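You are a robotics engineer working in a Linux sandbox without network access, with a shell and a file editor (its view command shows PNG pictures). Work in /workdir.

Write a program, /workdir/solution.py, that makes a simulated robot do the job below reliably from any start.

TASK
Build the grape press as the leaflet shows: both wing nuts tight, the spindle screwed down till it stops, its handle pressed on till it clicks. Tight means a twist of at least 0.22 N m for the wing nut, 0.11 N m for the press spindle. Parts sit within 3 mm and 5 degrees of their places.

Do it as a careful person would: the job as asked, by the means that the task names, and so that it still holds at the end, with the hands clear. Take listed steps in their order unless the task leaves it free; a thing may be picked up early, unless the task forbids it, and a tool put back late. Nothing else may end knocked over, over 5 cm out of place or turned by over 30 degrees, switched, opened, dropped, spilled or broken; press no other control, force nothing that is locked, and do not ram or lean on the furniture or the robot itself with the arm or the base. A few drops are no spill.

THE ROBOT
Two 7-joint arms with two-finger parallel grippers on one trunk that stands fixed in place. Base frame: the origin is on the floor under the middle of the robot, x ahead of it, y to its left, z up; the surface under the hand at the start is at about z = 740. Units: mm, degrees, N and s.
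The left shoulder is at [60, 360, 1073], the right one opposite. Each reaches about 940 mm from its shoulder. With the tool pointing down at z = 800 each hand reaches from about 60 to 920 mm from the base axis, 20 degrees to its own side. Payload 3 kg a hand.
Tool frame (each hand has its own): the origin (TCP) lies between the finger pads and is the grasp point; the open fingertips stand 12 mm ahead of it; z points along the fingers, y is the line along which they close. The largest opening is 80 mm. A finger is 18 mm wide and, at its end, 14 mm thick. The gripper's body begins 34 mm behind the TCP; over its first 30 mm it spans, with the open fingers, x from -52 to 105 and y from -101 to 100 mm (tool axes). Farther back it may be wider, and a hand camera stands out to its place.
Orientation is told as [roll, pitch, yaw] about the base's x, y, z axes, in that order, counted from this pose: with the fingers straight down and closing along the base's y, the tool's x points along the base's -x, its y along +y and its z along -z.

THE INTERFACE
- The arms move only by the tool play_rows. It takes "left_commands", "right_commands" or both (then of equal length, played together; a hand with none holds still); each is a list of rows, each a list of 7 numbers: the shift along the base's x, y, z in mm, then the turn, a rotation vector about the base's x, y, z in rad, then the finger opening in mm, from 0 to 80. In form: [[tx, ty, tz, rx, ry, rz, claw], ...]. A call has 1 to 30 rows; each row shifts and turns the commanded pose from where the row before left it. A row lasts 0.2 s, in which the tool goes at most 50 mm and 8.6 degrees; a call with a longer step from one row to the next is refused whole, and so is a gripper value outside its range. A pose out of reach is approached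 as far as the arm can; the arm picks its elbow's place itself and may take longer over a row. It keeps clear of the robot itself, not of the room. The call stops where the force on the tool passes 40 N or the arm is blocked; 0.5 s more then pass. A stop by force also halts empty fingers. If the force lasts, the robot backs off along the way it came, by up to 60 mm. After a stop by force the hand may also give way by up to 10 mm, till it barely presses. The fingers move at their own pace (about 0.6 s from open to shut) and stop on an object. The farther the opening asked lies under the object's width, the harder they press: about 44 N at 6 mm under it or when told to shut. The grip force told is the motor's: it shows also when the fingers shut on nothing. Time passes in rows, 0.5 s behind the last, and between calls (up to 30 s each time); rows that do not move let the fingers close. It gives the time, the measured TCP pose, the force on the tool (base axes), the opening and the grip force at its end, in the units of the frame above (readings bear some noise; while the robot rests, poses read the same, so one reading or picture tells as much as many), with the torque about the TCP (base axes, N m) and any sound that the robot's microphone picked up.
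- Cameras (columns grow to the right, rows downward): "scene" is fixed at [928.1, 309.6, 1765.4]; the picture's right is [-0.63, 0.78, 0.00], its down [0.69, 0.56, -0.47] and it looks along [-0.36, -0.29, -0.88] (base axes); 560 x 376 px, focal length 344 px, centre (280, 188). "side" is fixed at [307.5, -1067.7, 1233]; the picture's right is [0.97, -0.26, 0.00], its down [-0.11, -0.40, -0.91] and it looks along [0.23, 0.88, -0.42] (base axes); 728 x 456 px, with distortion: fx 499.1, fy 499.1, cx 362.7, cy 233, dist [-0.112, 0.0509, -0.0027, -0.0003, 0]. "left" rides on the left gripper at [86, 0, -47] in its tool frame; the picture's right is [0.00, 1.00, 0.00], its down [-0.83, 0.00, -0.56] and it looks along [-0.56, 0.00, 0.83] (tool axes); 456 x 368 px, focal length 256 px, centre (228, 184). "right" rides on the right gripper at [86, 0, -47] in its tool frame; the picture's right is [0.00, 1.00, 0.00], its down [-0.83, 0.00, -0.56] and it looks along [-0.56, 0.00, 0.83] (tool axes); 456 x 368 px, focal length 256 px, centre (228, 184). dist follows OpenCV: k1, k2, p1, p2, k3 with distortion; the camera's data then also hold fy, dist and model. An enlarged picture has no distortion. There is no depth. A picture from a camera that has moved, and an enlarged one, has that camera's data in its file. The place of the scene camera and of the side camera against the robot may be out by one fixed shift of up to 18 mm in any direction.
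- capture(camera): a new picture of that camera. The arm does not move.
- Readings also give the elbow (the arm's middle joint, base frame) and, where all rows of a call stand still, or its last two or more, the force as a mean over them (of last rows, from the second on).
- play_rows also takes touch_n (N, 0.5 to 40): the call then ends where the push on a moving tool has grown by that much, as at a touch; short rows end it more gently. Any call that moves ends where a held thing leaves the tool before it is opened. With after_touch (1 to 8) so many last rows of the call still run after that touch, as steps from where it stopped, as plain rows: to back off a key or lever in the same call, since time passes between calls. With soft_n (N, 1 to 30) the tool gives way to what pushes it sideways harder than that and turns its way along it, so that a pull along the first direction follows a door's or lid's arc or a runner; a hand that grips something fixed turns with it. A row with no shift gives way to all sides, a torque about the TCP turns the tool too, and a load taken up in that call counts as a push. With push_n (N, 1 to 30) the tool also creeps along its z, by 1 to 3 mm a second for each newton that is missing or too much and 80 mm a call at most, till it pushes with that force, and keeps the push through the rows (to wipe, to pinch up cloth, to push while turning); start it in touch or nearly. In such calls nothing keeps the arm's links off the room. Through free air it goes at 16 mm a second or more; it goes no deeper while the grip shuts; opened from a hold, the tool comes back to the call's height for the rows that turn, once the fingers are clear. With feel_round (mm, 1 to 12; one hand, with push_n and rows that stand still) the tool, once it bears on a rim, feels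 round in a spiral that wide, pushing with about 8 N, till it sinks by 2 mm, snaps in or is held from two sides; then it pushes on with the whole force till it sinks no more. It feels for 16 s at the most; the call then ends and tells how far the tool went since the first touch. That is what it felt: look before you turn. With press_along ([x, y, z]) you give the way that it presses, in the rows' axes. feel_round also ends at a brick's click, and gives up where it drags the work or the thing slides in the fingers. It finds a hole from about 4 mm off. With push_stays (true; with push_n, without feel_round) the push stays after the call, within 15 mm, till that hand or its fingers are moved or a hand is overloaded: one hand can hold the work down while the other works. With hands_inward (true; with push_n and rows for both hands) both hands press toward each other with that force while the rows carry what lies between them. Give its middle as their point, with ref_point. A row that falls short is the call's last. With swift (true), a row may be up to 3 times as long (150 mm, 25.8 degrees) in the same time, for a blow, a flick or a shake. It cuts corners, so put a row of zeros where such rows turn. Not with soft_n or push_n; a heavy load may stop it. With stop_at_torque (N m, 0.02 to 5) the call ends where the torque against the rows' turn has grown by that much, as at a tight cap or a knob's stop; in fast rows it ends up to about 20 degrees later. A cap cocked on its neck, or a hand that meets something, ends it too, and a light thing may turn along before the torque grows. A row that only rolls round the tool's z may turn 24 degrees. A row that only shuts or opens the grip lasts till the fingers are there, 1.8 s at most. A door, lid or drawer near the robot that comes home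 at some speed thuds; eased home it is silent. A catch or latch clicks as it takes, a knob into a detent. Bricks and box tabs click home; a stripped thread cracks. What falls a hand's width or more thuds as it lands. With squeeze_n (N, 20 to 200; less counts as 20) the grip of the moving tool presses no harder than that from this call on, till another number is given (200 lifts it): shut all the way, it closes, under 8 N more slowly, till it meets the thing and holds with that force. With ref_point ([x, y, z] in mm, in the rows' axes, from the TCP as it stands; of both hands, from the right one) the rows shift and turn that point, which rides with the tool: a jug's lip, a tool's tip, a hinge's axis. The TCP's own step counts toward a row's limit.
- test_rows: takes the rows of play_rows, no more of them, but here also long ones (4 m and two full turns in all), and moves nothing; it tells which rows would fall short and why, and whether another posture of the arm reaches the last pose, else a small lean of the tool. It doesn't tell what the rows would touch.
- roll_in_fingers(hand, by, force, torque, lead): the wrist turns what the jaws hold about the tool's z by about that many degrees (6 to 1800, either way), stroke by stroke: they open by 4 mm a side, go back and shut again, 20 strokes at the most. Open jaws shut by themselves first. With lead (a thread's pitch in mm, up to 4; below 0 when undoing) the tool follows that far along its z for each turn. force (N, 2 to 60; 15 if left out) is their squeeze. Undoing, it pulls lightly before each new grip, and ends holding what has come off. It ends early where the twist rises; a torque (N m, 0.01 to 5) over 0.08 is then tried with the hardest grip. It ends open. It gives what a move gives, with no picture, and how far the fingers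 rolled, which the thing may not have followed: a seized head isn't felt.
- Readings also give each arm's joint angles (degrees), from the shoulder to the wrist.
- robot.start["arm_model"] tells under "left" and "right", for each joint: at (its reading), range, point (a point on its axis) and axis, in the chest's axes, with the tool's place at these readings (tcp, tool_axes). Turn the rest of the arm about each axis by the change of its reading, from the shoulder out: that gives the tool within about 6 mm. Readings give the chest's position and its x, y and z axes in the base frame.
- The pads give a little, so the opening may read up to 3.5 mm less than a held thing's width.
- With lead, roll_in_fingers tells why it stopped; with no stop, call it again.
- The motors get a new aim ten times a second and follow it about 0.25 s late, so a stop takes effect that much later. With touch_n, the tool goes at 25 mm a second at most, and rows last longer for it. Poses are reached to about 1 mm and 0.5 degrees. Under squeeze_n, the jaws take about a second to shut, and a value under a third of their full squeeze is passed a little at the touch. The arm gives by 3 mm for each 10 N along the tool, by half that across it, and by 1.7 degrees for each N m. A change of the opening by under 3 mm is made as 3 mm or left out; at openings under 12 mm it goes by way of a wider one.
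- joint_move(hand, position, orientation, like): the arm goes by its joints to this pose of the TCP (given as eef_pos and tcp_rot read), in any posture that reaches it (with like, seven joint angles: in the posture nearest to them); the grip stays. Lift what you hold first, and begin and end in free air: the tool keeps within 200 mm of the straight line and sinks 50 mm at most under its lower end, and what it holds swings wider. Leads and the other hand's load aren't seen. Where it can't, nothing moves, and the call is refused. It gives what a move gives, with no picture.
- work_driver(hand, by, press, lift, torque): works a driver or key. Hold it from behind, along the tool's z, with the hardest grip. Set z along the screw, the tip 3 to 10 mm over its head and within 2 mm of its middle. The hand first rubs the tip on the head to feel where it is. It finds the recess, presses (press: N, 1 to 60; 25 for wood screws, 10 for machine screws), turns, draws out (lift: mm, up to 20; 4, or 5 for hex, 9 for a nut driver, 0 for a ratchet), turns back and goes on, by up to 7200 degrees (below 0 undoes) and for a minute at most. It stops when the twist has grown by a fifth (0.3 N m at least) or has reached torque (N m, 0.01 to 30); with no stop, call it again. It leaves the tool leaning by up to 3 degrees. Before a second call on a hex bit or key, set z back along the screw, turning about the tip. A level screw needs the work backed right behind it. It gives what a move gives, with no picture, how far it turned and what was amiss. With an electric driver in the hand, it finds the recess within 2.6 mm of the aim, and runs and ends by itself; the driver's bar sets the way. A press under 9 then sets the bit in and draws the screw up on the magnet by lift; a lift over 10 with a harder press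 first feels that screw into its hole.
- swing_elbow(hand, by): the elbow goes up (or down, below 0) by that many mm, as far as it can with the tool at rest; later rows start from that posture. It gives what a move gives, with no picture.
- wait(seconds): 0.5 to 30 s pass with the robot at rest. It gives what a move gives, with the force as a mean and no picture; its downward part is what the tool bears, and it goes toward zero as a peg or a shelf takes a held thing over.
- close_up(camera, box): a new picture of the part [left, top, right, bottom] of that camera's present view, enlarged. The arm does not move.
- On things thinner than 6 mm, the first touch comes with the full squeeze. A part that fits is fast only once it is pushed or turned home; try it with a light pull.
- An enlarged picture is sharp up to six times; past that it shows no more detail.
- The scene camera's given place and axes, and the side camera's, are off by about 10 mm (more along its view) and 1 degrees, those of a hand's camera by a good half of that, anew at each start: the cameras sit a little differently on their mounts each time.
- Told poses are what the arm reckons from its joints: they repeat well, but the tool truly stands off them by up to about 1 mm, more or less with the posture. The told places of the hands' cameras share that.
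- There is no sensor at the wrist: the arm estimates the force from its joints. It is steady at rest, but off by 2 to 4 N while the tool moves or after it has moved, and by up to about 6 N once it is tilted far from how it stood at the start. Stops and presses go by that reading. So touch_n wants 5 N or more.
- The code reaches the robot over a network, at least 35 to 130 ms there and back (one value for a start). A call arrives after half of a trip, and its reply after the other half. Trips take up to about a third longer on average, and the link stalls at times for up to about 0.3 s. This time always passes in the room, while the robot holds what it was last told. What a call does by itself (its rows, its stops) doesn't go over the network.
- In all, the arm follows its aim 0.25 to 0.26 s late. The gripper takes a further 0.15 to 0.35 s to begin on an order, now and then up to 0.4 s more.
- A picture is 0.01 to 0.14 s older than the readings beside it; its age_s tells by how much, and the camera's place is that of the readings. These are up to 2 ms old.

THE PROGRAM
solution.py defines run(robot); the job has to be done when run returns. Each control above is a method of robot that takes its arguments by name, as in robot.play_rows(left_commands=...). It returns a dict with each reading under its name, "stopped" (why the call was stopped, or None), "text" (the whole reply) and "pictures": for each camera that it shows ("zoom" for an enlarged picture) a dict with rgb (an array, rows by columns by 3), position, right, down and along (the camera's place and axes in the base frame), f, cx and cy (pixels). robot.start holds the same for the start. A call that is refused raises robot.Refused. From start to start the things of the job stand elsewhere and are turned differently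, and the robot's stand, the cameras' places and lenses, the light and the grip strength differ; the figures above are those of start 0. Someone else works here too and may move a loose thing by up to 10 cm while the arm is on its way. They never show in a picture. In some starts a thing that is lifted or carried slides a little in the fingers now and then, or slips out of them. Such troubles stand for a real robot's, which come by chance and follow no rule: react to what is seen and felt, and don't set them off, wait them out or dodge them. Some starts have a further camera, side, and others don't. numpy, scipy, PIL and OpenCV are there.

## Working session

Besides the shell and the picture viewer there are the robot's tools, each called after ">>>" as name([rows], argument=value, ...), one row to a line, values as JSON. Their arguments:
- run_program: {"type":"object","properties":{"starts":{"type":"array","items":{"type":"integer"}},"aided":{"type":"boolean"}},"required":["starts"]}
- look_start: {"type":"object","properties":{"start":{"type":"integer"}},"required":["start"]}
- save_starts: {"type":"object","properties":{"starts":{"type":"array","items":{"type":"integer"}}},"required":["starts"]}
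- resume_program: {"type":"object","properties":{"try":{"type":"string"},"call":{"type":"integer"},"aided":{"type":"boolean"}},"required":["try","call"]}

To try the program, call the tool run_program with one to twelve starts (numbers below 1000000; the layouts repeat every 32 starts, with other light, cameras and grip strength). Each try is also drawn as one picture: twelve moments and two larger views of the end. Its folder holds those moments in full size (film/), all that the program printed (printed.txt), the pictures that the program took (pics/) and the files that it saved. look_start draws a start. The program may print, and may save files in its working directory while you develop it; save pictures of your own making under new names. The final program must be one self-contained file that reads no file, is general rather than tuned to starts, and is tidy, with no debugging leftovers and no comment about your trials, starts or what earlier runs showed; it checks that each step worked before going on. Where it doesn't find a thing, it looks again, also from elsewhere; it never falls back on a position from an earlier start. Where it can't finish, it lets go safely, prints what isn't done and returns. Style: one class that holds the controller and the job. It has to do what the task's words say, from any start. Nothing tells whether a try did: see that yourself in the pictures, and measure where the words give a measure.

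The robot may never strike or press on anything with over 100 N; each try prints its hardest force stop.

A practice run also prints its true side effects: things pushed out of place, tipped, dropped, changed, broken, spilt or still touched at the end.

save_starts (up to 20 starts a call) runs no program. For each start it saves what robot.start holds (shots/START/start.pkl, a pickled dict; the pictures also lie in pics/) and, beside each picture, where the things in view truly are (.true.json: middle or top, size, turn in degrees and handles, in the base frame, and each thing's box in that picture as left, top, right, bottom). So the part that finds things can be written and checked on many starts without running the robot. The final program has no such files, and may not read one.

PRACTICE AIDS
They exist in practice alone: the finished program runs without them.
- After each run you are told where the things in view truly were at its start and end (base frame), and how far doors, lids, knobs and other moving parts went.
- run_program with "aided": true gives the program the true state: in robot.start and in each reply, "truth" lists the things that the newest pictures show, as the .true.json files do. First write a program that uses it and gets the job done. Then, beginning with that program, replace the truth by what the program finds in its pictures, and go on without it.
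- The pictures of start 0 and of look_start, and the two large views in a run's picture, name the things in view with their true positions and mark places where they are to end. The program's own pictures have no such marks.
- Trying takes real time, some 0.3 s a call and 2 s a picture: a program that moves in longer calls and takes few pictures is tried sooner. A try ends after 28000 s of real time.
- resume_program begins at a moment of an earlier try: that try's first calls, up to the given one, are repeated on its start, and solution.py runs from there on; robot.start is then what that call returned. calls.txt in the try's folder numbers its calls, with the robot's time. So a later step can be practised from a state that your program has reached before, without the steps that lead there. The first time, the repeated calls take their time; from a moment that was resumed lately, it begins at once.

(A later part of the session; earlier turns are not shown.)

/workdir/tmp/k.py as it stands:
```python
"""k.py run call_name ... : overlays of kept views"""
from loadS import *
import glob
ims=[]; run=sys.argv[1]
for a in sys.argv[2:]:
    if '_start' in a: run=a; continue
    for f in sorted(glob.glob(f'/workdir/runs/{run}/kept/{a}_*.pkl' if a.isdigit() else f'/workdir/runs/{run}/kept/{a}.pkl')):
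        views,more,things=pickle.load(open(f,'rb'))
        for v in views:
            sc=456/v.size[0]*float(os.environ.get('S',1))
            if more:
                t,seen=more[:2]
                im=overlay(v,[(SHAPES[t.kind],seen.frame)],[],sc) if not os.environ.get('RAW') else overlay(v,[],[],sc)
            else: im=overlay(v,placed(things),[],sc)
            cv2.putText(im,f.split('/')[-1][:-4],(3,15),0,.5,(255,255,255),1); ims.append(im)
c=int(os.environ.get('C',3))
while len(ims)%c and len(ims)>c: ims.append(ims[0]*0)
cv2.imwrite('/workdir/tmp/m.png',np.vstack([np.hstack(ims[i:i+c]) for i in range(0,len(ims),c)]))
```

```bash
cd /workdir && cat src/c_vision.py
```

```text
# Pictures.  Colours are judged against the bench top, so that light and colour cast drop out.

THIRDS = np.full(3, 1 / 3, np.float32)


def ramp(values, low, high):
    return np.clip((values - low) / (high - low), 0, 1)


def tones(rgb):
    """Log brightness, redness and blueness of colours."""
    return cv2.transform(np.log(rgb + np.float32(6)), np.float32([THIRDS, (1, -1, 0), (0, -1, 1)]))


def smoothed(rgb, blur):
    return cv2.GaussianBlur(rgb, (0, 0), blur)


def bench_tint(pictures):
    """Redness and blueness of the bench top: the commonest bright colour."""
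    pixels = np.vstack([tones(smoothed(picture["rgb"], 1.5)[::3, ::3]).reshape(-1, 3) for picture in pictures])
    pixels = pixels[pixels[:, 0] > np.percentile(pixels[:, 0], 40), 1:]
    tint = np.median(pixels, axis=0)
    for width in (0.1, 0.06, 0.04, 0.04):
        tint = np.average(pixels, 0, np.exp(-((pixels - tint) ** 2).sum(axis=1) / width ** 2 / 2) + 1e-12)
    return tint.astype(np.float32)


def paint_likeness(paint, tone):
    """From 0 to 1, how well tones (relative to the bench top) agree with a kind of surface."""
    light, red, blue = tone[..., 0], tone[..., 1], tone[..., 2]
    if paint == RED:
        return ramp(red + 0.3 * np.clip(blue, -0.3, 0.1), 0.36, 0.52)
    if paint == OAK:
        return ramp(red, 0.08, 0.18) * ramp(-blue, 0.08, 0.18) * ramp(-red, -0.7, -0.55)
    if paint == BROWN:
        return ramp(red, 0.12, 0.22) * ramp(blue, -0.28, -0.18) * ramp(-red, -0.7, -0.55) * ramp(-light, 0.1, 0.3)
    if paint == IRON:
        return ramp(-light, 0.6, 0.95) * ramp(-red, -0.22, -0.12)
    if paint == STEEL:
        return ramp(-red, -0.16, -0.08) * ramp(blue, -0.16, -0.08)
    if paint == PAPER:
        return ramp(blue - red, 0.04, 0.1) * ramp(light, -0.6, -0.4)
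    if paint == BENCH:
        return ramp(-np.hypot(red, blue), -0.14, -0.08) * ramp(light, -0.8, -0.6)
    return np.ones_like(light)


def steel_sheen(tone):
    return ramp(tone[..., 2] - tone[..., 1], 0.05, 0.11)


def make_view(picture, tint, mount):
    """A picture with its camera's frame; mount corrects the frame that the robot tells."""
    told = np.eye(4)
    told[:3] = np.column_stack([picture[key] for key in ("right", "down", "along", "position")])
    told[:3, :3] = Rotation.from_matrix(told[:3, :3]).as_matrix()
    rgb = np.ascontiguousarray(picture["rgb"], np.uint8)
    light = np.percentile(tones(rgb[::4, ::4])[..., 0], 70)
    return Item(rgb=rgb, told=told, frame=told @ mount, f=picture["f"], bench=np.float32([light, *tint]),
                centre=np.array([picture["cx"], picture["cy"]]) - 0.5, size=np.array(rgb.shape[1::-1]), screens=[])


def project(view, points):
    """Pixels and depths of points."""
    local = (np.asarray(points) - view.frame[:3, 3]) @ view.frame[:3, :3]
    depth = np.maximum(local[..., 2], 1e-3)
    return view.centre + view.f * local[..., :2] / depth[..., None], depth


def on_level(view, pixels, z):
    """Where the rays through pixels meet the level z."""
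    pixels = np.atleast_2d(pixels)
    rays = np.c_[(pixels - view.centre) / view.f, np.ones(len(pixels))] @ view.frame[:3, :3].T
    return view.frame[:3, 3] + rays * ((z - view.frame[2, 3]) / np.minimum(rays[:, 2:], -1e-3))


def in_picture(view, pixels, border=0):
    inside = (pixels >= border) & (pixels <= view.size - 1 - border)
    return inside[..., 0] & inside[..., 1]


def unhidden(view, points, things):
    """Which points none of the things, given as (shape, frame), hides from the camera."""
    free = np.ones(len(points), bool)
    eye = view.frame[:3, 3]
    middles = np.reshape([frame[:3, :3] @ body.middle + frame[:3, 3] for body, frame in things], (-1, 3)) - eye
    beside = (middles ** 2).sum(axis=1)[:, None] - (middles @ unit(points - eye).T) ** 2
    crossed = beside < np.array([body.radius ** 2 for body, _ in things])[:, None]
    for k in np.flatnonzero(crossed.any(axis=1)):
        near, back = free & crossed[k], inverse(things[k][1])
        free[near] = ~hidden_by(things[k][0], carry(back, points[near]), carry(back, eye))
    return free


def visible_edges(view, body, frame, others, most):
    """The edge samples of a shape that a view shows, with their outward normals in the picture."""
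    edges = body.edges
    sight = unit(carry(inverse(frame), view.frame[:3, 3]) - edges[:, :3])
    faces_a, faces_b = (edges[:, 6:9] * sight).sum(axis=1) > 0, (edges[:, 9:12] * sight).sum(axis=1) > 0
    rim = faces_a != faces_b
    points = carry(frame, edges[:, :3])
    pixels, depth = project(view, points)
    index = np.flatnonzero((rim | (faces_a & faces_b & (edges[:, 12] == 0))) & in_picture(view, pixels, 3))
    share = max(1.0, len(index) / most)
    index = index[np.arange(0, len(index) - 0.5, share).astype(int)]
    probes = points[index] + edges[index, 13:14] * frame[:3, 2]
    index = index[unhidden(view, probes, [(body, frame), *others, *view.screens])]
    points, pixels, depth, edges = points[index], pixels[index], depth[index], edges[index]
    along = project(view, points + 0.1 * edges[:, 3:6] @ frame[:3, :3].T)[0] - pixels
    outward = project(view, points + 0.1 * (edges[:, 6:9] + edges[:, 9:12]) @ frame[:3, :3].T)[0] - pixels
    normals = unit(along[:, ::-1] * (1, -1))
    normals *= np.where((normals * outward).sum(axis=1) < 0, -1, 1)[:, None]
    scale = depth / view.f
    length = share * edges[:, 14] * np.minimum(np.linalg.norm(along, axis=1) * scale * 10, 1)
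    return Item(points=points, pixels=pixels, normals=normals, scale=scale, rim=rim[index], paint=body.paint[index],
                length=length * np.where(rim[index], 1.0, 0.6))


def edge_candidates(view, seen, reach):
    """For each sample, the offsets (mm) and strengths of the four best edges along its normal."""
    reach_px = reach / np.median(seen.scale)
    blur = 0.9 if reach_px < 16 else 1.6 if reach_px < 40 else 3.0
    step = blur * 0.7
    half = max(int(reach_px / step), 1) + 5
    steps = (np.arange(-half, half + 1) * step).astype(np.float32)
    line = seen.pixels[:, None] + steps[None, :, None] * seen.normals[:, None]
    aside = seen.normals[:, None, ::-1] * (1.6 * blur, -1.6 * blur)
    low = np.maximum(seen.pixels.min(axis=0) - steps[-1] - 5 * blur, 0).astype(int)
    high = (seen.pixels.max(axis=0) + steps[-1] + 5 * blur).astype(int) + 2
    picture = smoothed(view.rgb[low[1]:high[1], low[0]:high[0]], blur)
    rgb = sum(cv2.remap(picture, (line - low + k * aside).astype(np.float32), None, cv2.INTER_LINEAR,
                        borderMode=cv2.BORDER_REPLICATE) / np.float32(3) for k in (-1, 0, 1))
    change = (rgb[:, 2:] - rgb[:, :-2]) * np.exp(-np.float32([view.bench[1], 0, view.bench[2]]))
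    slope = np.sqrt(np.abs(6 * (change * change) @ THIRDS - 5 * (change @ THIRDS) ** 2))
    before, peak, after = slope[:, 2:-4], slope[:, 3:-3], slope[:, 4:-2]
    contrast = peak / (rgb[:, 4:-4] @ THIRDS + 15)
    tone = tones(rgb) - view.bench
    inner, outer = tone[:, 1:-7], tone[:, 7:-1]
    strength = np.where((peak > before) & (peak >= after), contrast ** 2 / (contrast ** 2 + 0.05 ** 2), 0)
    for paint in np.unique(seen.paint):
        gloss = 0.7 * ramp(-np.median(seen.scale), -0.3, -0.15) if paint == RED else 0.0
        strength[seen.paint == paint] *= np.maximum(paint_likeness(paint, inner[seen.paint == paint]), gloss)
    strength *= 1 - 0.8 * steel_sheen(outer) * (seen.rim & (seen.paint == STEEL))[:, None]
    offset = steps[4:-4] + step * np.clip((after - before) / (2 * (2 * peak - before - after) + 1e-9), -0.5, 0.5)
    best = np.argsort(-strength, axis=1)[:, :4]
    return np.take_along_axis(offset, best, 1) * seen.scale[:, None], np.take_along_axis(strength, best, 1)


def edge_evidence(views, body, frame, reach, others, pivot, most):
    """Edge candidates of all views, and how each sample's offset follows a change of the
    thing's frame (six columns) and of the camera's mount (six more)."""
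    parts = []
    for view in views:
        seen = visible_edges(view, body, frame, others, most)
        if len(seen.points) < 3:
            continue
        local = carry(inverse(view.frame), seen.points)
        pull = np.c_[seen.normals, -(seen.normals * local[:, :2]).sum(axis=1) / local[:, 2]]
        world = pull @ view.frame[:3, :3].T
        rates = np.c_[world, np.cross(seen.points - pivot, world), -pull, -np.cross(local, pull)]
        parts.append((*edge_candidates(view, seen, reach), rates, seen.length, seen.scale))
    if not parts:
        return None
    return Item(**dict(zip(("offsets", "strengths", "rates", "length", "scale"), map(np.concatenate, zip(*parts)))))


def agreement(evidence, moved, width):
    """Share of the edge length that has an edge of the picture close by."""
    widths = np.hypot(width, 0.6 * evidence.scale)
    match = [strength * np.exp(-np.float32((offset - moved) / widths) ** 2 / 2)
             for offset, strength in zip(evidence.offsets.T, evidence.strengths.T)]
    return np.max(match, axis=0) @ evidence.length / evidence.length.sum()


def fit(views, body, frame, freedom, reach, others=(), pivot=None, mount_freedom=None, most=500):
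    """Lays a shape's edges on the pictures' edges.  The rows of freedom are the motions that are
    allowed, each of its likely size.  Gives the frame, the agreement and the edge length seen."""
    pivot = carry(frame, body.middle) if pivot is None else pivot
    basis = np.c_[freedom, np.zeros((len(freedom), 6))]
    if mount_freedom is not None:
        basis = np.r_[basis, np.c_[np.zeros((6, 6)), np.diag(mount_freedom)]]
    cameras = [view.frame for view in views]
    state, now, dice = np.zeros(len(basis)), frame, np.random.default_rng(0)
    stages = [reach * 0.5 ** k for k in range(6) if reach * 0.5 ** k > 1.6] + [1.4, 1.2]
    for stage, span in enumerate(stages):
        evidence = edge_evidence(views, body, now, span, others, pivot + state @ basis[:, :3], most)
        if evidence is None:
            return Item(frame=frame, score=0.0, length=0.0)
        rates = evidence.rates @ basis.T
        weight = evidence.length / 10 / (0.3 ** 2 + (0.5 * evidence.scale) ** 2)
        step = np.zeros(len(basis))
        if stage == 0 and span > 2.5:
            few = slice(None, None, len(rates) // 300 + 1)
            sample = Item(**{key: value[few] for key, value in vars(evidence).items()})
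            for spread, width in ((1.0, 0.25 * span), (0.35, 0.15 * span)):
                trials = step + np.r_[np.zeros((1, len(basis))), spread * dice.normal(size=(400, len(basis)))]
                step = trials[np.argmax(agreement(sample, trials @ rates[few].T, width) - 0.004 * (trials ** 2).sum(axis=1))]
        for width in np.array([0.3, 0.25, 0.2, 0.2]) * span:
            misses = evidence.offsets - (rates @ step)[:, None]
            match = evidence.strengths * np.exp(-(misses / np.hypot(width, 0.6 * evidence.scale)[:, None]) ** 2 / 2)
            match *= (weight / (match.sum(axis=1) + 0.25))[:, None]
            normal = rates.T @ (rates * match.sum(axis=1)[:, None]) + np.eye(len(basis))
            step = np.linalg.solve(normal, rates.T @ (match * evidence.offsets).sum(axis=1) - state)
        state = state + step
        change = state @ basis
        now = nudged(frame, change[:6], pivot)
        for view, camera in zip(views, cameras):
            view.frame = nudged(camera, np.r_[camera[:3, :3] @ change[6:9], camera[:3, :3] @ change[9:]], camera[:3, 3])
    return Item(frame=now, score=agreement(evidence, rates @ step, 0.5), length=evidence.length.sum())


def track(views, body, frame, freedom, others, pivot=None):
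    """A fit of a thing that is most likely where it was thought to be, but may have shifted."""
    near = fit(views, body, frame, 0.25 * freedom, 2.2, others, pivot)
    far = fit(views, body, frame, freedom, 8, others, pivot)
    return far if far.score > near.score + 0.08 else near


def fit_held(views, body, frame, tool, swivel, others):
    """A fit of a thing between the pads, where it may have slid down or swung."""
    down = unit(np.cross(tool[:3, 1], np.cross(tool[:3, 1], (0, 0, 1))))
    tries = [(0, 1, 1.5, 3), (0, 3, 10, 14), *[(slide, 1.5, 2, 4) for slide in (3.5, 7, 10.5, 14)]]
    fits = [fit(views, body, shift(slide * down) @ frame, freedom((play, 0.4), play, swivel, (0.4, swing), tool), reach, others, tool[:3, 3])
            for slide, play, swing, reach in tries]
    return max(fits, key=lambda found: found.score + 0.03 * (found is fits[0]))


def freedom(slide, lift, swivel, lean, axes=np.eye(4)):
    """Likely motions along x and y, along z, about z and about x and y of the axes (mm, degrees)."""
    sizes = np.r_[np.broadcast_to(slide, 2), lift, np.radians(np.broadcast_to(lean, 2)), np.radians(swivel)]
    return (np.kron(np.eye(2), axes[:3, :3].T) * sizes[:, None])[sizes > 0]


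def mosaic(view, tiles):
    """One view of twice the size from a view and its four enlarged quarters."""
    width, height = view.size
    rgb = cv2.resize(view.rgb, None, fx=2, fy=2)
    for tile, (left, top) in zip(tiles, ((0, 0), (0, height), (width, 0), (width, height))):
        part = rgb[top:top + height, left:left + width]
        part[:] = np.clip(tile.rgb * (part.mean(axis=(0, 1)) / tile.rgb.mean(axis=(0, 1))), 0, 255)
    return Item(**{**vars(view), "rgb": rgb, "f": 2 * view.f, "centre": 2 * view.centre + 0.5, "size": 2 * view.size})


def calibrate(views, base):
    """Fits the base's frame together with the mount of the camera that took the views, and corrects these."""
    for reach, slack in ((36, 1.0), (18, 0.6), (6, 0.3), (2, 0.15)):
        found = fit(views, SHAPES["base"], base, freedom(16 * slack, 0.7 * (reach < 3), 5 * slack, 0), reach,
                    mount_freedom=slack * np.array([5, 5, 10, 0.012, 0.012, 0.012]))
        base = found.frame
    return found
```

```bash
cd /workdir && cat src/d_detect.py; cat tmp/ed.py tmp/sm.py tmp/tr.sh k.py
```

```text
# Finding things.  For each kind of surface the views vote on a grid of cells; shapes are then
# searched for in the grid and proven by their edges.


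# The least score that proves a thing of each kind.
PROOF = {"rack": 0.28, "stand": 0.33, "stave": 0.42, "ram": 0.38, "hoop": 0.38, "sleeve": 0.28,
         "beam": 0.33, "nut": 0.42, "spindle": 0.28, "handle": 0.38}


def paint_map(view, paint, things, bench):
    """At low resolution: how much each pixel looks like the paint (0 to 255), up to which height over the
    bench known things fill it (255 where it tells nothing), and the weight of its vote under that height."""
    scale = min(1.0, 260 / view.f)
    tone = tones(smoothed(cv2.resize(view.rgb, None, fx=scale, fy=scale, interpolation=cv2.INTER_AREA), 0.6)) - view.bench
    like = paint_likeness(paint, tone)
    if paint == STEEL:
        dark = cv2.morphologyEx(tone[..., 0].copy(), cv2.MORPH_BLACKHAT, np.ones((19, 19)))
        like *= np.maximum(0.4 * ramp(dark, 0.2, 0.4), steel_sheen(tone))
    ceiling = np.zeros(like.shape, np.uint8)
    if paint not in (OAK, PAPER, BENCH):
        coarse = np.mgrid[2:like.shape[1]:4, 2:like.shape[0]:4].T / scale
        beyond = inside_by(bench, on_level(view, coarse.reshape(-1, 2), BENCH_Z)) < 0
        ceiling = cv2.resize(np.uint8(255 * beyond).reshape(coarse.shape[:2]), like.shape[::-1], interpolation=cv2.INTER_NEAREST)
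    outlines, filled = [], np.zeros_like(ceiling)
    for body, frame in [*things, *view.screens]:
        for piece in body.solids:
            corners = carry(frame, piece.corners)
            pixels, depth = project(view, corners)
            alike = piece.paint in (paint, ANY, PAPER) or paint == BROWN or (paint, piece.paint) == (STEEL, IRON)
            if depth.min() > 5:
                outlines.append((255 if alike else min(int(corners[:, 2].max() - BENCH_Z) + 3, 254), pixels))
    for height, pixels in sorted(outlines, key=lambda entry: entry[0]):
        hull = cv2.convexHull(np.round((pixels + 0.5) * scale - 0.5).astype(np.int32))
        cv2.fillConvexPoly(filled, hull, height)
        cv2.polylines(filled, [hull], True, height, 3)
    ceiling = np.maximum(ceiling, filled)
    like = np.uint8(255 * like * (ceiling < 255))
    return np.dstack([like, ceiling, np.maximum(like, np.where(ceiling < 255, np.uint8(70), np.uint8(15)))]), scale


def paint_grid(views, paint, things, bench, low, high, pitch):
    """For the cells of a box, the share of the views in which they look like the paint."""
    size = np.maximum(np.ceil((np.subtract(high, low)) / pitch), 1).astype(int)
    origin = np.add(low, pitch / 2)
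    votes, voters = np.zeros((2, *size[::-1]), np.uint16)
    for view in views:
        picture, scale = paint_map(view, paint, things, bench)
        lens = np.eye(3)
        lens[:2] = np.c_[np.eye(2) * view.f, view.centre + 0.5] * scale - [(0, 0, 0.5)] * 2
        to_pixels = lens @ (inverse(view.frame) @ shift(origin) @ np.diag([pitch, pitch, pitch, 1]))[:3]
        for level in range(size[2]):
            plane = np.c_[to_pixels[:, :2], to_pixels[:, 3] + level * to_pixels[:, 2]]
            like, ceiling, weight = cv2.split(cv2.warpPerspective(picture, plane, size[:2], borderValue=(0, 255, 0),
                                                                  flags=cv2.INTER_NEAREST | cv2.WARP_INVERSE_MAP))
            height = int(np.clip(origin[2] + level * pitch - BENCH_Z, 0, 254))
            votes[level] += like
            voters[level] += cv2.max(weight, cv2.inRange(ceiling, 0, height))
    return Item(cells=votes / (voters + np.float32(255)), origin=origin, pitch=pitch)


def grid_values(grid, points):
    cells = (points - grid.origin) / grid.pitch
    return ndimage.map_coordinates(grid.cells, np.moveaxis(cells, -1, 0)[::-1], order=1, mode="grid-constant")


def bench_top(views, base):
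    """The lowest and the highest corner (x, y) of the bench top that the base stands on."""
    low = base[:3, 3] - (500, 800, 3)
    grid = paint_grid(views, BENCH, [], None, low, low + (1100, 1600, 6), 6)
    gain, spans = grid.cells[0].T - 0.5, [slice(None), slice(None)]
    for axis in (0, 1, 0, 1):
        total = np.cumsum(gain[:, spans[1]].sum(axis=1) if axis == 0 else gain[spans[0]].sum(axis=0))
        middle = int((base[axis, 3] - low[axis]) / grid.pitch)
        spans[axis] = slice(total[:middle].argmin() + 1, middle + total[middle:].argmax() + 1)
    return low[:2] + grid.pitch * np.array([[span.start for span in spans], [span.stop for span in spans]])


def find_leaflet(views, base):
    """The leaflet as a list of one or none, from the front of its paper-coloured footprint."""
    low = base[:3, 3] - (0, 800, 0)
    grid = paint_grid(views, PAPER, [(SHAPES["base"], base)], None, low, low + (560, 1600, 4), 4)
    y, x = np.mgrid[-60:61, -60:61] * 4.0
    best, found = 0.35, []
    for yaw in range(-40, 41):
        local = carry(turn("z", -yaw), np.dstack([x, y, 0 * x]))
        inside = np.minimum(local[..., 0], 210 - np.abs(local[..., 1]))
        kernel = np.sign(inside) * (np.abs(inside) < 18) * (local[..., 0] < 70)
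        scores = cv2.filter2D(grid.cells[0], -1, kernel / (kernel > 0).sum(), borderType=cv2.BORDER_REPLICATE)
        _, score, _, cell = cv2.minMaxLoc(scores)
        if score > best:
            frame = shift(*(grid.origin[:2] + 4 * np.array(cell)), BENCH_Z) @ turn("z", yaw)
            best, found = score, [Item(kind="leaflet", frame=frame, resting=True, score=score)]
    return found


def inside_by(bench, points):
    """How far points lie inside the bench top's edges."""
    inside = np.minimum(points[..., :2] - bench[0], bench[1] - points[..., :2])
    return np.minimum(inside[..., 0], inside[..., 1])


@cache
def probes_of(kind):
    """Points in a shape and in a shell round it, and the frames in which it can rest on a level."""
    body, dice = SHAPES[kind], np.random.default_rng(0)
    width = np.clip(body.radius / 6, 7, 30)
    points = dice.uniform(body.corners.min(0) - width, body.corners.max(0) + width, (12000, 3))
    depth = np.concatenate([depth_in(body, part) for part in np.array_split(points, 12)])
    inner, shell = points[depth > 0], points[(depth > -width) & (depth < -0.4 * width)]
    planes = np.unique(np.round(ConvexHull(body.corners).equations, 4) + 0.0, axis=0)
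    heights = -(planes[:, :3] @ inner.mean(0) + planes[:, 3])
    feet = inner.mean(0) + planes[:, :3] * heights[:, None]
    rests = {}
    for plane in planes[(feet @ planes[:, :3].T + planes[:, 3]).max(axis=1) < 0.03]:
        rest = shift(0, 0, -plane[3]) @ spin(Rotation.align_vectors([(0, 0, -1)], [plane[:3]])[0].as_rotvec())
        rests.setdefault((round(tilt_of(rest) / 8), round(np.ptp(carry(rest, body.corners)[:, 2]) / 2)), rest)
    return Item(inner=inner[:70], shell=shell[:90], rests=np.array([np.eye(4)] if kind in FIXTURES else list(rests.values())))


def search_grid(grid, kind, seeds, rest):
    """Up to three unlike frames of a shape through some seeds that fill the grid well, with their scores.
    With a rest, the shape lies so on the bench; without, anyhow."""
    body, probes, dice = SHAPES[kind], probes_of(kind), np.random.default_rng(1)
    if rest is None:
        turns = Rotation.from_quat(dice.normal(size=(1200, 4)))
    else:
        turns = Rotation.from_euler("z", dice.uniform(0, 2 * np.pi, 1200 if kind in FIXTURES else 400)) * Rotation.from_matrix(rest[:3, :3])
    places = dice.choice(seeds, len(turns)) - turns.apply(dice.choice(probes.inner, len(turns)) - body.middle)
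    if rest is not None:
        places[:, 2] = BENCH_Z + carry(rest, body.middle)[2]
    points = np.vstack([probes.inner, probes.shell]) - body.middle
    weights = np.r_[np.full(len(probes.inner), 1 / len(probes.inner)), np.full(len(probes.shell), -0.7 / len(probes.shell))]

    def score():
        spots = points @ turns.as_matrix().transpose(0, 2, 1) + places[:, None]
        return grid_values(grid, spots) @ weights - 0.03 * np.maximum(BENCH_Z - spots[:, :len(probes.inner), 2].min(axis=1), 0)

    best = np.argsort(-score())[:16 if rest is None else 6]
    for spread in (1.0, 0.8, 0.6, 0.4, 0.3, 0.2, 0.1):
        change = spread * dice.normal(size=(len(best), 14, 6)) * (1 if rest is None else (1, 1, 0, 0, 0, 1))
        change[:, 0] = 0
        change, parents = change.reshape(-1, 6), np.repeat(best, 14)
        places, turns = places[parents] + 1.6 * grid.pitch * change[:, :3], Rotation.from_rotvec(0.25 * change[:, 3:]) * turns[parents]
        scores = score()
        best = scores.reshape(-1, 14).argmax(axis=1) + 14 * np.arange(len(best))
    results = []
    for k in sorted(best, key=lambda k: -scores[k]):
        frame = shift(places[k]) @ spin(turns[k].as_rotvec()) @ shift(-body.middle)
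        if all(depth_in(body, carry(inverse(other) @ frame, probes.inner)).min() < -1.3 * grid.pitch for other, _ in results):
            results.append((frame, scores[k]))
    return results[:3]


def best_views(views, points, count):
    """The views that show some points most finely."""
    def fineness(view):
        pixels, depths = project(view, points)
        return np.mean(view.f / depths * (in_picture(view, pixels) & unhidden(view, points, view.screens)))
    ranks = [fineness(view) for view in views]
    return [views[k] for k in np.argsort(ranks)[::-1][:count] if ranks[k] > 0]


def placed(things, but=None):
    return [(SHAPES[thing.kind], thing.frame) for thing in things if thing is not but]


def middle_of(thing):
    return carry(thing.frame, SHAPES[thing.kind].middle)


def near_to(thing, points, margin):
    """Which points lie in a thing or within a margin of it."""
    body = SHAPES[thing.kind]
    near = (points - middle_of(thing)) ** 2 @ np.ones(3) < (body.radius + margin) ** 2
    for part in np.array_split(np.flatnonzero(near), near.sum() // 2000 + 1):
        near[part] = depth_in(body, carry(inverse(thing.frame), points[part])) > -margin
    return near


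def prove(views, thing, reach, others, most=500):
    """The thing fitted to the edges of the views, with a score for how well they bear it out."""
    body, free = SHAPES[thing.kind], not thing.resting
    swivel = np.clip(35 * reach / body.radius, 1, 14)
    found = fit(views, body, thing.frame, freedom(reach / 2, reach / 2 * free, swivel, swivel * free), reach, others, most=most)
    return Item(kind=thing.kind, frame=found.frame, resting=thing.resting, score=found.score * min(1.0, found.length / body.radius / 6))


def merit(thing):
    """The score, with credit for a plain rest and for explaining much."""
    return thing.score + 0.06 * thing.resting + 0.1 * np.log(SHAPES[thing.kind].radius)


def lookalikes(thing):
    """Other ways in which a thing could lie and look nearly the same."""
    def flip(axis, height):
        return shift(0, 0, height) @ turn(axis, 180) @ shift(0, 0, -height)

    changes = {"stave": [flip("y", 47.5)], "beam": [flip("x", 9), *[shift(step) for step in (-14, -7, 7, 14)]],
               "handle": [flip("x", 11.7)], "spindle": [shift(0, 0, step) for step in (-6, -3, 3, 6)]}.get(thing.kind, [])
    others = [Item(**{**vars(thing), "frame": thing.frame @ change}) for change in changes]
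    propped = [Item(kind=thing.kind, frame=shift(0, 0, RACK_FLOOR * (thing.kind == "stave")) @ other.frame, resting=False)
               for other in [thing, *others[:1]] * thing.resting]
    for other in others * thing.resting:
        other.frame[2, 3] += BENCH_Z - carry(other.frame, SHAPES[thing.kind].corners)[:, 2].min()
    return others + propped


def guesses_at(grid, kinds, seeds):
    """Likely things through the seeds, best first."""
    guesses = [Item(kind=kind, frame=frame, resting=rest is not None, score=score) for kind in kinds
               for rest in [*probes_of(kind).rests, *[None] * (kind not in FIXTURES)]
               for frame, score in search_grid(grid, kind, seeds, rest)]
    guesses.sort(key=lambda guess: -merit(guess) - 0.1 * (tilt_of(guess.frame) < 1))
    return [guess for guess in guesses if guess.score > max(0.15, 0.6 * guesses[0].score)][:10]


def identify(views, grid, kinds, seeds, others):
    """The thing that explains some seeds of the grid best, or None."""
    proofs = []
    for guess in guesses_at(grid, kinds, seeds):
        near = best_views(views, carry(guess.frame, probes_of(guess.kind).inner[:12]), 8)
        proofs.append((prove(near[::2], guess, 2.2 * grid.pitch, others, 120), near))
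        if len(proofs) > 3 and max(proof.score for proof, _ in proofs) < 0.1:
            break
    proofs = sorted((entry for entry in proofs if entry[0].score > 0.15), key=lambda entry: -merit(entry[0]))[:3]
    proofs = [prove(near, thing, 4, others, 250) for proof, near in proofs for thing in [proof, *lookalikes(proof)]]
    return max((proof for proof in proofs if proof.score > PROOF[proof.kind]), key=merit, default=None)


def find_things(views, wanted, known, bench, low, high):
    """Looks for the wanted kinds (a list, with repeats) in a box that holds the known things too."""
    found, wanted, pitch = [], list(wanted), 3
    for paint in sorted({SHAPES[kind].solids[0].paint for kind in wanted}):
        grid = paint_grid(views, paint, placed(known + found), bench, low, high, pitch)
        cells = np.argwhere(grid.cells > 0.2)
        points = grid.origin + pitch * cells[:, ::-1]
        for thing in known + found:
            grid.cells[tuple(cells[near_to(thing, points, 2)].T)] = 0
        seeds = (ndimage.uniform_filter(grid.cells, 3) - 0.25 * ndimage.uniform_filter(grid.cells, 15))[tuple(cells.T)]
        misses = 0
        while misses < 12 and seeds.max(initial=0) > 0.2:
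            kinds = sorted({kind for kind in wanted if SHAPES[kind].solids[0].paint == paint})
            if not kinds:
                break
            seed = points[seeds.argmax()]
            around = np.linalg.norm(points - seed, axis=1) < 1.5 * pitch
            thing = identify(views, grid, kinds, points[around & (seeds > 0.5 * seeds.max())], placed(known + found))
            seeds[np.linalg.norm(points - seed, axis=1) < 7 * pitch] = 0
            if thing:
                found.append(thing)
                wanted.remove(thing.kind)
                grid.cells[tuple(cells[near_to(thing, points, 4)].T)] = 0
                seeds[near_to(thing, points, 14)] = 0
            else:
                misses += 1
    return found
def sub(f, a, b, n=1):
    p='/workdir/src/'+f; s=open(p).read()
    assert s.count(a)>=1, (f, a[:60])
    assert n!=1 or s.count(a)==1, (f, 'many', a[:60])
    open(p,'w').write(s.replace(a,b))
def cut(f, a, b, new):
    """replace from a up to (not including) b"""
    p='/workdir/src/'+f; s=open(p).read()
    i=s.index(a); j=s.index(b,i+1) if b else len(s)
    open(p,'w').write(s[:i]+new+s[j:])
"""sm.py RUNPREFIX [pattern]: summary of logs"""
import sys,glob,re
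pat=re.compile(sys.argv[2] if len(sys.argv)>2 else 'TROUBLE|CRASH|Error|FELT|DRAG|gone')
for d in sorted(glob.glob(f'/workdir/runs/{sys.argv[1]}*'),key=lambda d:int(d.split('start')[-1])):
    L=open(d+'/log.txt').read().split('\n'); n=int(d.split('start')[-1])
    print('##',d.split('/')[-1],'L%d'%(n%32),'mounted',sum('MOUNTED' in l for l in L),'|',open(d+'/printed.txt').read().strip()[-80:].replace('\n',' '))
    last=None;k=0;out=0
    for l in L:
        if pat.search(l):
            l=re.sub(r'stopped in row \d+ \((\w+) hand\): ',r'\1 ',l); l=re.sub(r'(; the commanded pose[^@]*| \(the readings[^@]*)',' ',l)
            key=l.split(' ',2)[-1]
            if key==last: k+=1; continue
            if k: print('   x',k)
            k=0; last=key; out+=1
            if out<=int(sys.argv[3] if len(sys.argv)>3 else 10): print('  ',l[:170])
    if k: print('   x',k)
#!/bin/bash
# tr.sh RUN FROM TO : trace and log
r=/workdir/runs/$1
(awk -v a=$2 -v b=$3 '$1>=a && $1<=b' $r/trace.txt | sed -E "s/play_rows //; s/_commands//; s/[{}']//g; s/ T\[[^]]*\]//; s/stopped in row ([0-9]+) \([a-z]+ hand\): /STOP\1 /; s/\| None//; s/, /,/g" | cut -c1-175; awk -v a=$2 -v b=$3 '$1>=a && $1<=b {print $1".5", "  >>", $0}' $r/log.txt | cut -c1-175) | sort -n -s -k1,1cat: k.py: No such file or directory
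```

```bash
cd /workdir && ls . tmp runs | head -150; cat tmp/k.py 2>/dev/null | head -50; python tmp/sm.py 026 'TROUBLE|CRASH|FELT|DRAG|gone|screw|turned|tighten|height' 14
```

```text
.:
__pycache__
data
dev.py
lib.py
pics
press.py
runs
shots
solution.py
src
start0
tmp
tools_mont.py

runs:
002_start1
004_start7
005_start7
006_start7
007_start7
008_start7
009_start0
009_start1
009_start5
010_start0
010_start1
010_start10
010_start11
010_start2
010_start3
010_start4
010_start5
010_start6
010_start7
010_start8
010_start9
011_start12
011_start14
011_start15
011_start17
011_start18
011_start19
011_start22
011_start25
011_start26
011_start27
011_start28
011_start30
012_start25
012_start6
012_start8
013_start25
014_start25
015_start25
016_start25
017_start25
018_start25
019_start25
020_start25
021_start25
022_start25
023_start25
024_start25
025_start11
025_start19
025_start9
026_start32
026_start33
026_start34
026_start35
026_start36
026_start37
026_start38
026_start39
027_start33

tmp:
a.txt
b.txt
cal1.py
cal2.py
calib7.pkl
col.py
dbg.py
dbg2.py
det.py
det_a.txt
det_b.txt
e1.py
ed.py
hold.py
k.py
load7.py
loadS.py
m.png
m1.py
m2.png
m3.png
mount7_left.pkl
mount7_right.pkl
o1.txt
o2.txt
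plan1.py
reach.py
rel.py
seats.py
shapefit.py
sm.py
st.py
t1.py
t2.py
t3.py
t4.py
t5.py
t6.py
t7.py
tr.sh
v1.py
why.py
wr.py
wrap.py
"""k.py run call_name ... : overlays of kept views"""
from loadS import *
import glob
ims=[]; run=sys.argv[1]
for a in sys.argv[2:]:
    if '_start' in a: run=a; continue
    for f in sorted(glob.glob(f'/workdir/runs/{run}/kept/{a}_*.pkl' if a.isdigit() else f'/workdir/runs/{run}/kept/{a}.pkl')):
        views,more,things=pickle.load(open(f,'rb'))
        for v in views:
            sc=456/v.size[0]*float(os.environ.get('S',1))
            if more:
                t,seen=more[:2]
                im=overlay(v,[(SHAPES[t.kind],seen.frame)],[],sc) if not os.environ.get('RAW') else overlay(v,[],[],sc)
            else: im=overlay(v,placed(things),[],sc)
            cv2.putText(im,f.split('/')[-1][:-4],(3,15),0,.5,(255,255,255),1); ims.append(im)
c=int(os.environ.get('C',3))
while len(ims)%c and len(ims)>c: ims.append(ims[0]*0)
cv2.imwrite('/workdir/tmp/m.png',np.vstack([np.hstack(ims[i:i+c]) for i in range(0,len(ims),c)]))
## 026_start32 L0 mounted 14 | Not done: nut, spindle, handle
   269 333 FELT stave left -0.1 d[-2.1 0.6 -0.1|-0.9 -1.8 0.2] F [2.1 0.1 1.4]
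   487 675 FELT beam left 0.7 d[0.4 1.3 0.5|0.7 0.1 0.1] F [ 1.4 -3.5  2.7]
   512 704 FELT nut left -0.9 d[-0.0 0.2 -1.3|-0.3 -0.5 0.2] F [ 0.4 -3.2  2. ]
   523 726 screw nut right 0.71 d[-0.1 -0.4 -0.2|0.0 0.0 -0.2]
   528 734 TROUBLE row 1 steps farther than a row can; nothing moved @screw_home>call
   562 763 screw nut right 0.42 d[0.1 -0.2 -0.3|0.0 0.0 -4.2]
   565 768 TROUBLE the fingers missed the nut @screw_home>step
   600 800 screw nut right 0.41 d[-0.2 -0.2 -0.4|0.0 0.0 -10.4]
   603 805 TROUBLE the fingers missed the nut @screw_home>step
   638 837 screw nut right 0.43 d[-0.1 -0.3 -0.2|0.0 0.0 -4.7]
   641 842 TROUBLE the fingers missed the nut @screw_home>step
   676 874 screw nut right 0.43 d[-0.0 -0.1 -0.3|0.0 0.0 -11.1]
   679 878 TROUBLE the fingers missed the nut @screw_home>step
   714 910 screw nut right 0.39 d[0.1 -0.2 -0.1|0.0 0.0 -2.8]
## 026_start33 L1 mounted 14 | Not done: nut, spindle, handle
   327 411 TROUBLE no stave can be picked up @move_part>step
   x 3
   627 817 TROUBLE the arm fell short @move_part>glide
   646 857 FELT beam left 0.3 d[0.0 0.8 -0.4|-0.1 0.2 -0.2] F [-1.6 -2.2  1.6]
   677 894 screw nut right 0.66 d[0.4 0.2 -0.2|0.0 0.0 -0.0]
   682 903 TROUBLE row 1 steps farther than a row can; nothing moved @screw_home>call
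   719 941 screw nut left 0.42 d[-1.2 0.2 -1.2|0.0 0.0 -2.7]
   724 950 TROUBLE row 1 steps farther than a row can; nothing moved @screw_home>call
   726 954 TROUBLE the arm fell short @look_round>glide
   730 961 screw nut left 0.37 d[-1.1 0.2 -1.4|0.0 0.0 1.7]
   735 970 TROUBLE row 1 steps farther than a row can; nothing moved @screw_home>call
   737 974 TROUBLE the arm fell short @look_round>glide
   744 990 screw nut right 0.43 d[0.6 -0.5 -1.1|0.0 0.0 -3.4]
   749 999 TROUBLE row 1 steps farther than a row can; nothing moved @screw_home>call
   783 1025 screw nut right 0.43 d[0.9 -0.6 -1.6|0.0 0.0 -10.2]
## 026_start34 L2 mounted 14 | Not done: nut, spindle, handle
   240 308 FELT stave left -0.5 d[-0.3 3.3 -0.2|0.1 1.0 0.3] F [-1.8  0.7  2. ]
   392 525 TROUBLE no stave can be picked up @move_part>step
   444 586 TROUBLE the stave has slipped @move_part>insert
   534 712 FELT stave left -0.3 d[-0.9 -1.2 -0.9|0.1 -0.1 -0.1] F [3.4 6.  8.4]
   536 715 TROUBLE the arm is held up @move_part>lift_off
   672 916 FELT beam left 17.9 d[0.2 0.8 17.6|0.1 -0.1 0.2] F [-0.2 -2.4  0.2]
   672 916 TROUBLE the beam does not go down to its seat @move_part>move_part
   720 973 screw nut right 0.77 d[-0.4 -0.7 -0.7|0.0 0.0 -0.2]
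   725 981 TROUBLE row 1 steps farther than a row can; nothing moved @screw_home>call
   762 1016 screw nut left 0.43 d[-0.4 0.1 -0.5|0.0 0.0 6.9]
   767 1023 TROUBLE row 1 steps farther than a row can; nothing moved @screw_home>call
   801 1047 screw nut left 0.39 d[-0.6 0.3 -0.9|0.0 0.0 -5.3]
   804 1052 TROUBLE the fingers missed the nut @screw_home>step
   842 1090 screw nut right 0.47 d[-0.0 -1.0 -1.4|0.0 0.0 -2.8]
## 026_start35 L3 mounted 14 | Not done: nut, spindle, handle
   319 426 TROUBLE left the held thing left the tool @move_part>lift_off
   438 578 TROUBLE left the held thing left the tool @move_part>travel
   x 1
   761 1053 screw nut right 0.75 d[0.3 -0.3 0.0|0.0 0.0 0.3]
   766 1060 TROUBLE row 1 steps farther than a row can; nothing moved @screw_home>call
   800 1085 screw nut right 0.46 d[0.1 -0.1 0.0|0.0 0.0 -0.2]
   805 1097 TROUBLE row 1 steps farther than a row can; nothing moved @screw_home>call
   842 1135 screw nut left 0.41 d[-0.0 -0.3 -0.4|0.0 0.0 -9.8]
   847 1145 TROUBLE row 1 steps farther than a row can; nothing moved @screw_home>call
   881 1170 screw nut left 0.39 d[-0.2 -0.4 -0.7|0.0 0.0 -2.9]
   886 1179 TROUBLE row 1 steps farther than a row can; nothing moved @screw_home>call
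   923 1219 screw nut right 0.37 d[-0.3 -0.9 -1.1|0.0 0.0 0.8]
   928 1226 TROUBLE row 1 steps farther than a row can; nothing moved @screw_home>call
   962 1252 screw nut right 0.37 d[0.8 0.4 -1.3|0.0 0.0 -8.0]
   967 1262 TROUBLE row 1 steps farther than a row can; nothing moved @screw_home>call
## 026_start36 L4 mounted 14 | Not done: nut, spindle, handle
   154 125 plan spindle (737.9 74.8 743.8 y-87.7 t82.1) left lean 0 slide [23.  9.  0.] DRAG
   163 166 plan spindle (738.5 76.3 742.6 y-88.1 t82.3) left lean 0 slide [23.  9.  0.] DRAG
   181 207 TROUBLE the spindle is not where it was @move_part>drag
   213 228 plan spindle (741.9 76.2 746.6 y-84.6 t83.4) left lean 0 slide [23.  9.  0.] DRAG
   222 243 plan spindle (741.6 76.6 746.7 y-84.2 t83.4) left lean 0 slide [23.  9.  0.] DRAG
   651 873 screw nut right 0.77 d[0.7 0.3 -0.9|0.0 0.0 0.2]
   656 881 TROUBLE row 1 steps farther than a row can; nothing moved @screw_home>call
   693 917 screw nut left 0.42 d[0.5 0.5 0.0|0.0 0.0 1.1]
   698 926 TROUBLE row 1 steps farther than a row can; nothing moved @screw_home>call
   732 948 screw nut left 0.41 d[0.5 0.7 -0.3|0.0 0.0 5.5]
   737 956 TROUBLE row 1 steps farther than a row can; nothing moved @screw_home>call
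   774 991 screw nut right 0.40 d[1.2 -0.4 -1.7|0.0 0.0 -1.3]
   779 999 TROUBLE row 1 steps farther than a row can; nothing moved @screw_home>call
   813 1020 screw nut right 0.43 d[1.4 -0.7 -2.1|0.0 0.0 -10.4]
## 026_start37 L5 mounted 14 | Not done: nut, spindle, handle
   445 570 TROUBLE the spindle is not where it was @move_part>confirm
   604 778 TROUBLE the fingers missed the nut @move_part>move_part
   648 820 TROUBLE the nut is not where it was @move_part>confirm
   716 895 screw nut right 0.77 d[0.2 -0.4 -0.5|0.0 0.0 -0.6]
   721 903 TROUBLE row 1 steps farther than a row can; nothing moved @screw_home>call
   755 930 screw nut right 0.42 d[-0.4 -0.7 -1.0|0.0 0.0 -5.7]
   760 936 TROUBLE row 1 steps farther than a row can; nothing moved @screw_home>call
   794 960 screw nut right 0.36 d[0.7 -0.1 -1.0|0.0 0.0 -6.8]
   799 968 TROUBLE row 1 steps farther than a row can; nothing moved @screw_home>call
   833 994 screw nut right 0.33 d[-0.6 -1.0 -1.5|0.0 0.0 -1.4]
   838 1001 TROUBLE row 1 steps farther than a row can; nothing moved @screw_home>call
   872 1025 screw nut right 0.32 d[1.0 -0.0 -1.2|0.0 0.0 0.6]
   875 1029 TROUBLE the fingers missed the nut @screw_home>step
   910 1055 screw nut right 0.32 d[-0.9 -0.6 -1.5|0.0 0.0 -5.4]
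## 026_start38 L6 mounted 14 | Not done: nut, spindle, handle
   409 568 FELT hoop left -0.7 d[5.0 3.2 -4.5|-0.8 2.2 0.3] F [-0.7 -0.2 -2.8]
   512 756 FELT beam left 0.0 d[1.1 0.2 -0.5|5.5 0.0 0.1] F [1.1 0.6 0.7]
   543 795 screw nut right 0.82 d[1.0 0.1 -0.4|0.0 0.0 0.2]
   548 804 TROUBLE row 1 steps farther than a row can; nothing moved @screw_home>call
   584 844 screw nut left 0.39 d[0.2 0.1 -0.0|0.0 0.0 1.4]
   589 852 TROUBLE row 1 steps farther than a row can; nothing moved @screw_home>call
   623 878 screw nut left 0.40 d[0.1 0.5 -0.5|0.0 0.0 10.7]
   628 887 TROUBLE row 1 steps farther than a row can; nothing moved @screw_home>call
   630 893 TROUBLE the arm is held up @look_round>travel
   636 909 screw nut right 0.34 d[1.0 -0.2 -1.6|0.0 0.0 7.5]
   641 917 TROUBLE row 1 steps farther than a row can; nothing moved @screw_home>call
   678 956 screw nut left 0.37 d[-0.1 0.6 -1.1|0.0 0.0 5.8]
   683 964 TROUBLE row 1 steps farther than a row can; nothing moved @screw_home>call
   719 1000 screw nut right 0.23 d[0.4 -0.5 -0.8|0.0 0.0 3.2]
## 026_start39 L7 mounted 14 | Not done: nut, spindle, handle
   164 179 TROUBLE left the held thing left the tool @move_part>lift_off
   196 200 plan sleeve (448.2 235.6 751.4 y-0.7 t90.0) left lean 0 slide [-42.  15.   0.] DRAG
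   205 215 plan sleeve (448.2 235.6 750.1 y-0.0 t90.0) left lean 0 slide [-42.  15.   0.] DRAG
   469 621 TROUBLE the stave has caught on something @move_part>move_part
   764 1043 screw nut right 0.70 d[0.2 -0.8 -0.9|0.0 0.0 -0.2]
   769 1050 TROUBLE row 1 steps farther than a row can; nothing moved @screw_home>call
   806 1086 screw nut left 0.40 d[-0.2 0.4 -0.6|0.0 0.0 7.3]
   811 1094 TROUBLE row 1 steps farther than a row can; nothing moved @screw_home>call
   845 1117 screw nut left 0.40 d[-0.2 0.5 -0.9|0.0 0.0 -5.4]
   848 1121 TROUBLE the fingers missed the nut @screw_home>step
   886 1160 screw nut right 0.51 d[0.2 -0.7 -1.5|0.0 0.0 0.4]
   889 1164 TROUBLE the fingers missed the nut @screw_home>step
   924 1191 screw nut right 0.52 d[0.3 -0.9 -1.7|0.0 0.0 1.2]
   927 1195 TROUBLE the fingers missed the nut @screw_home>step
```

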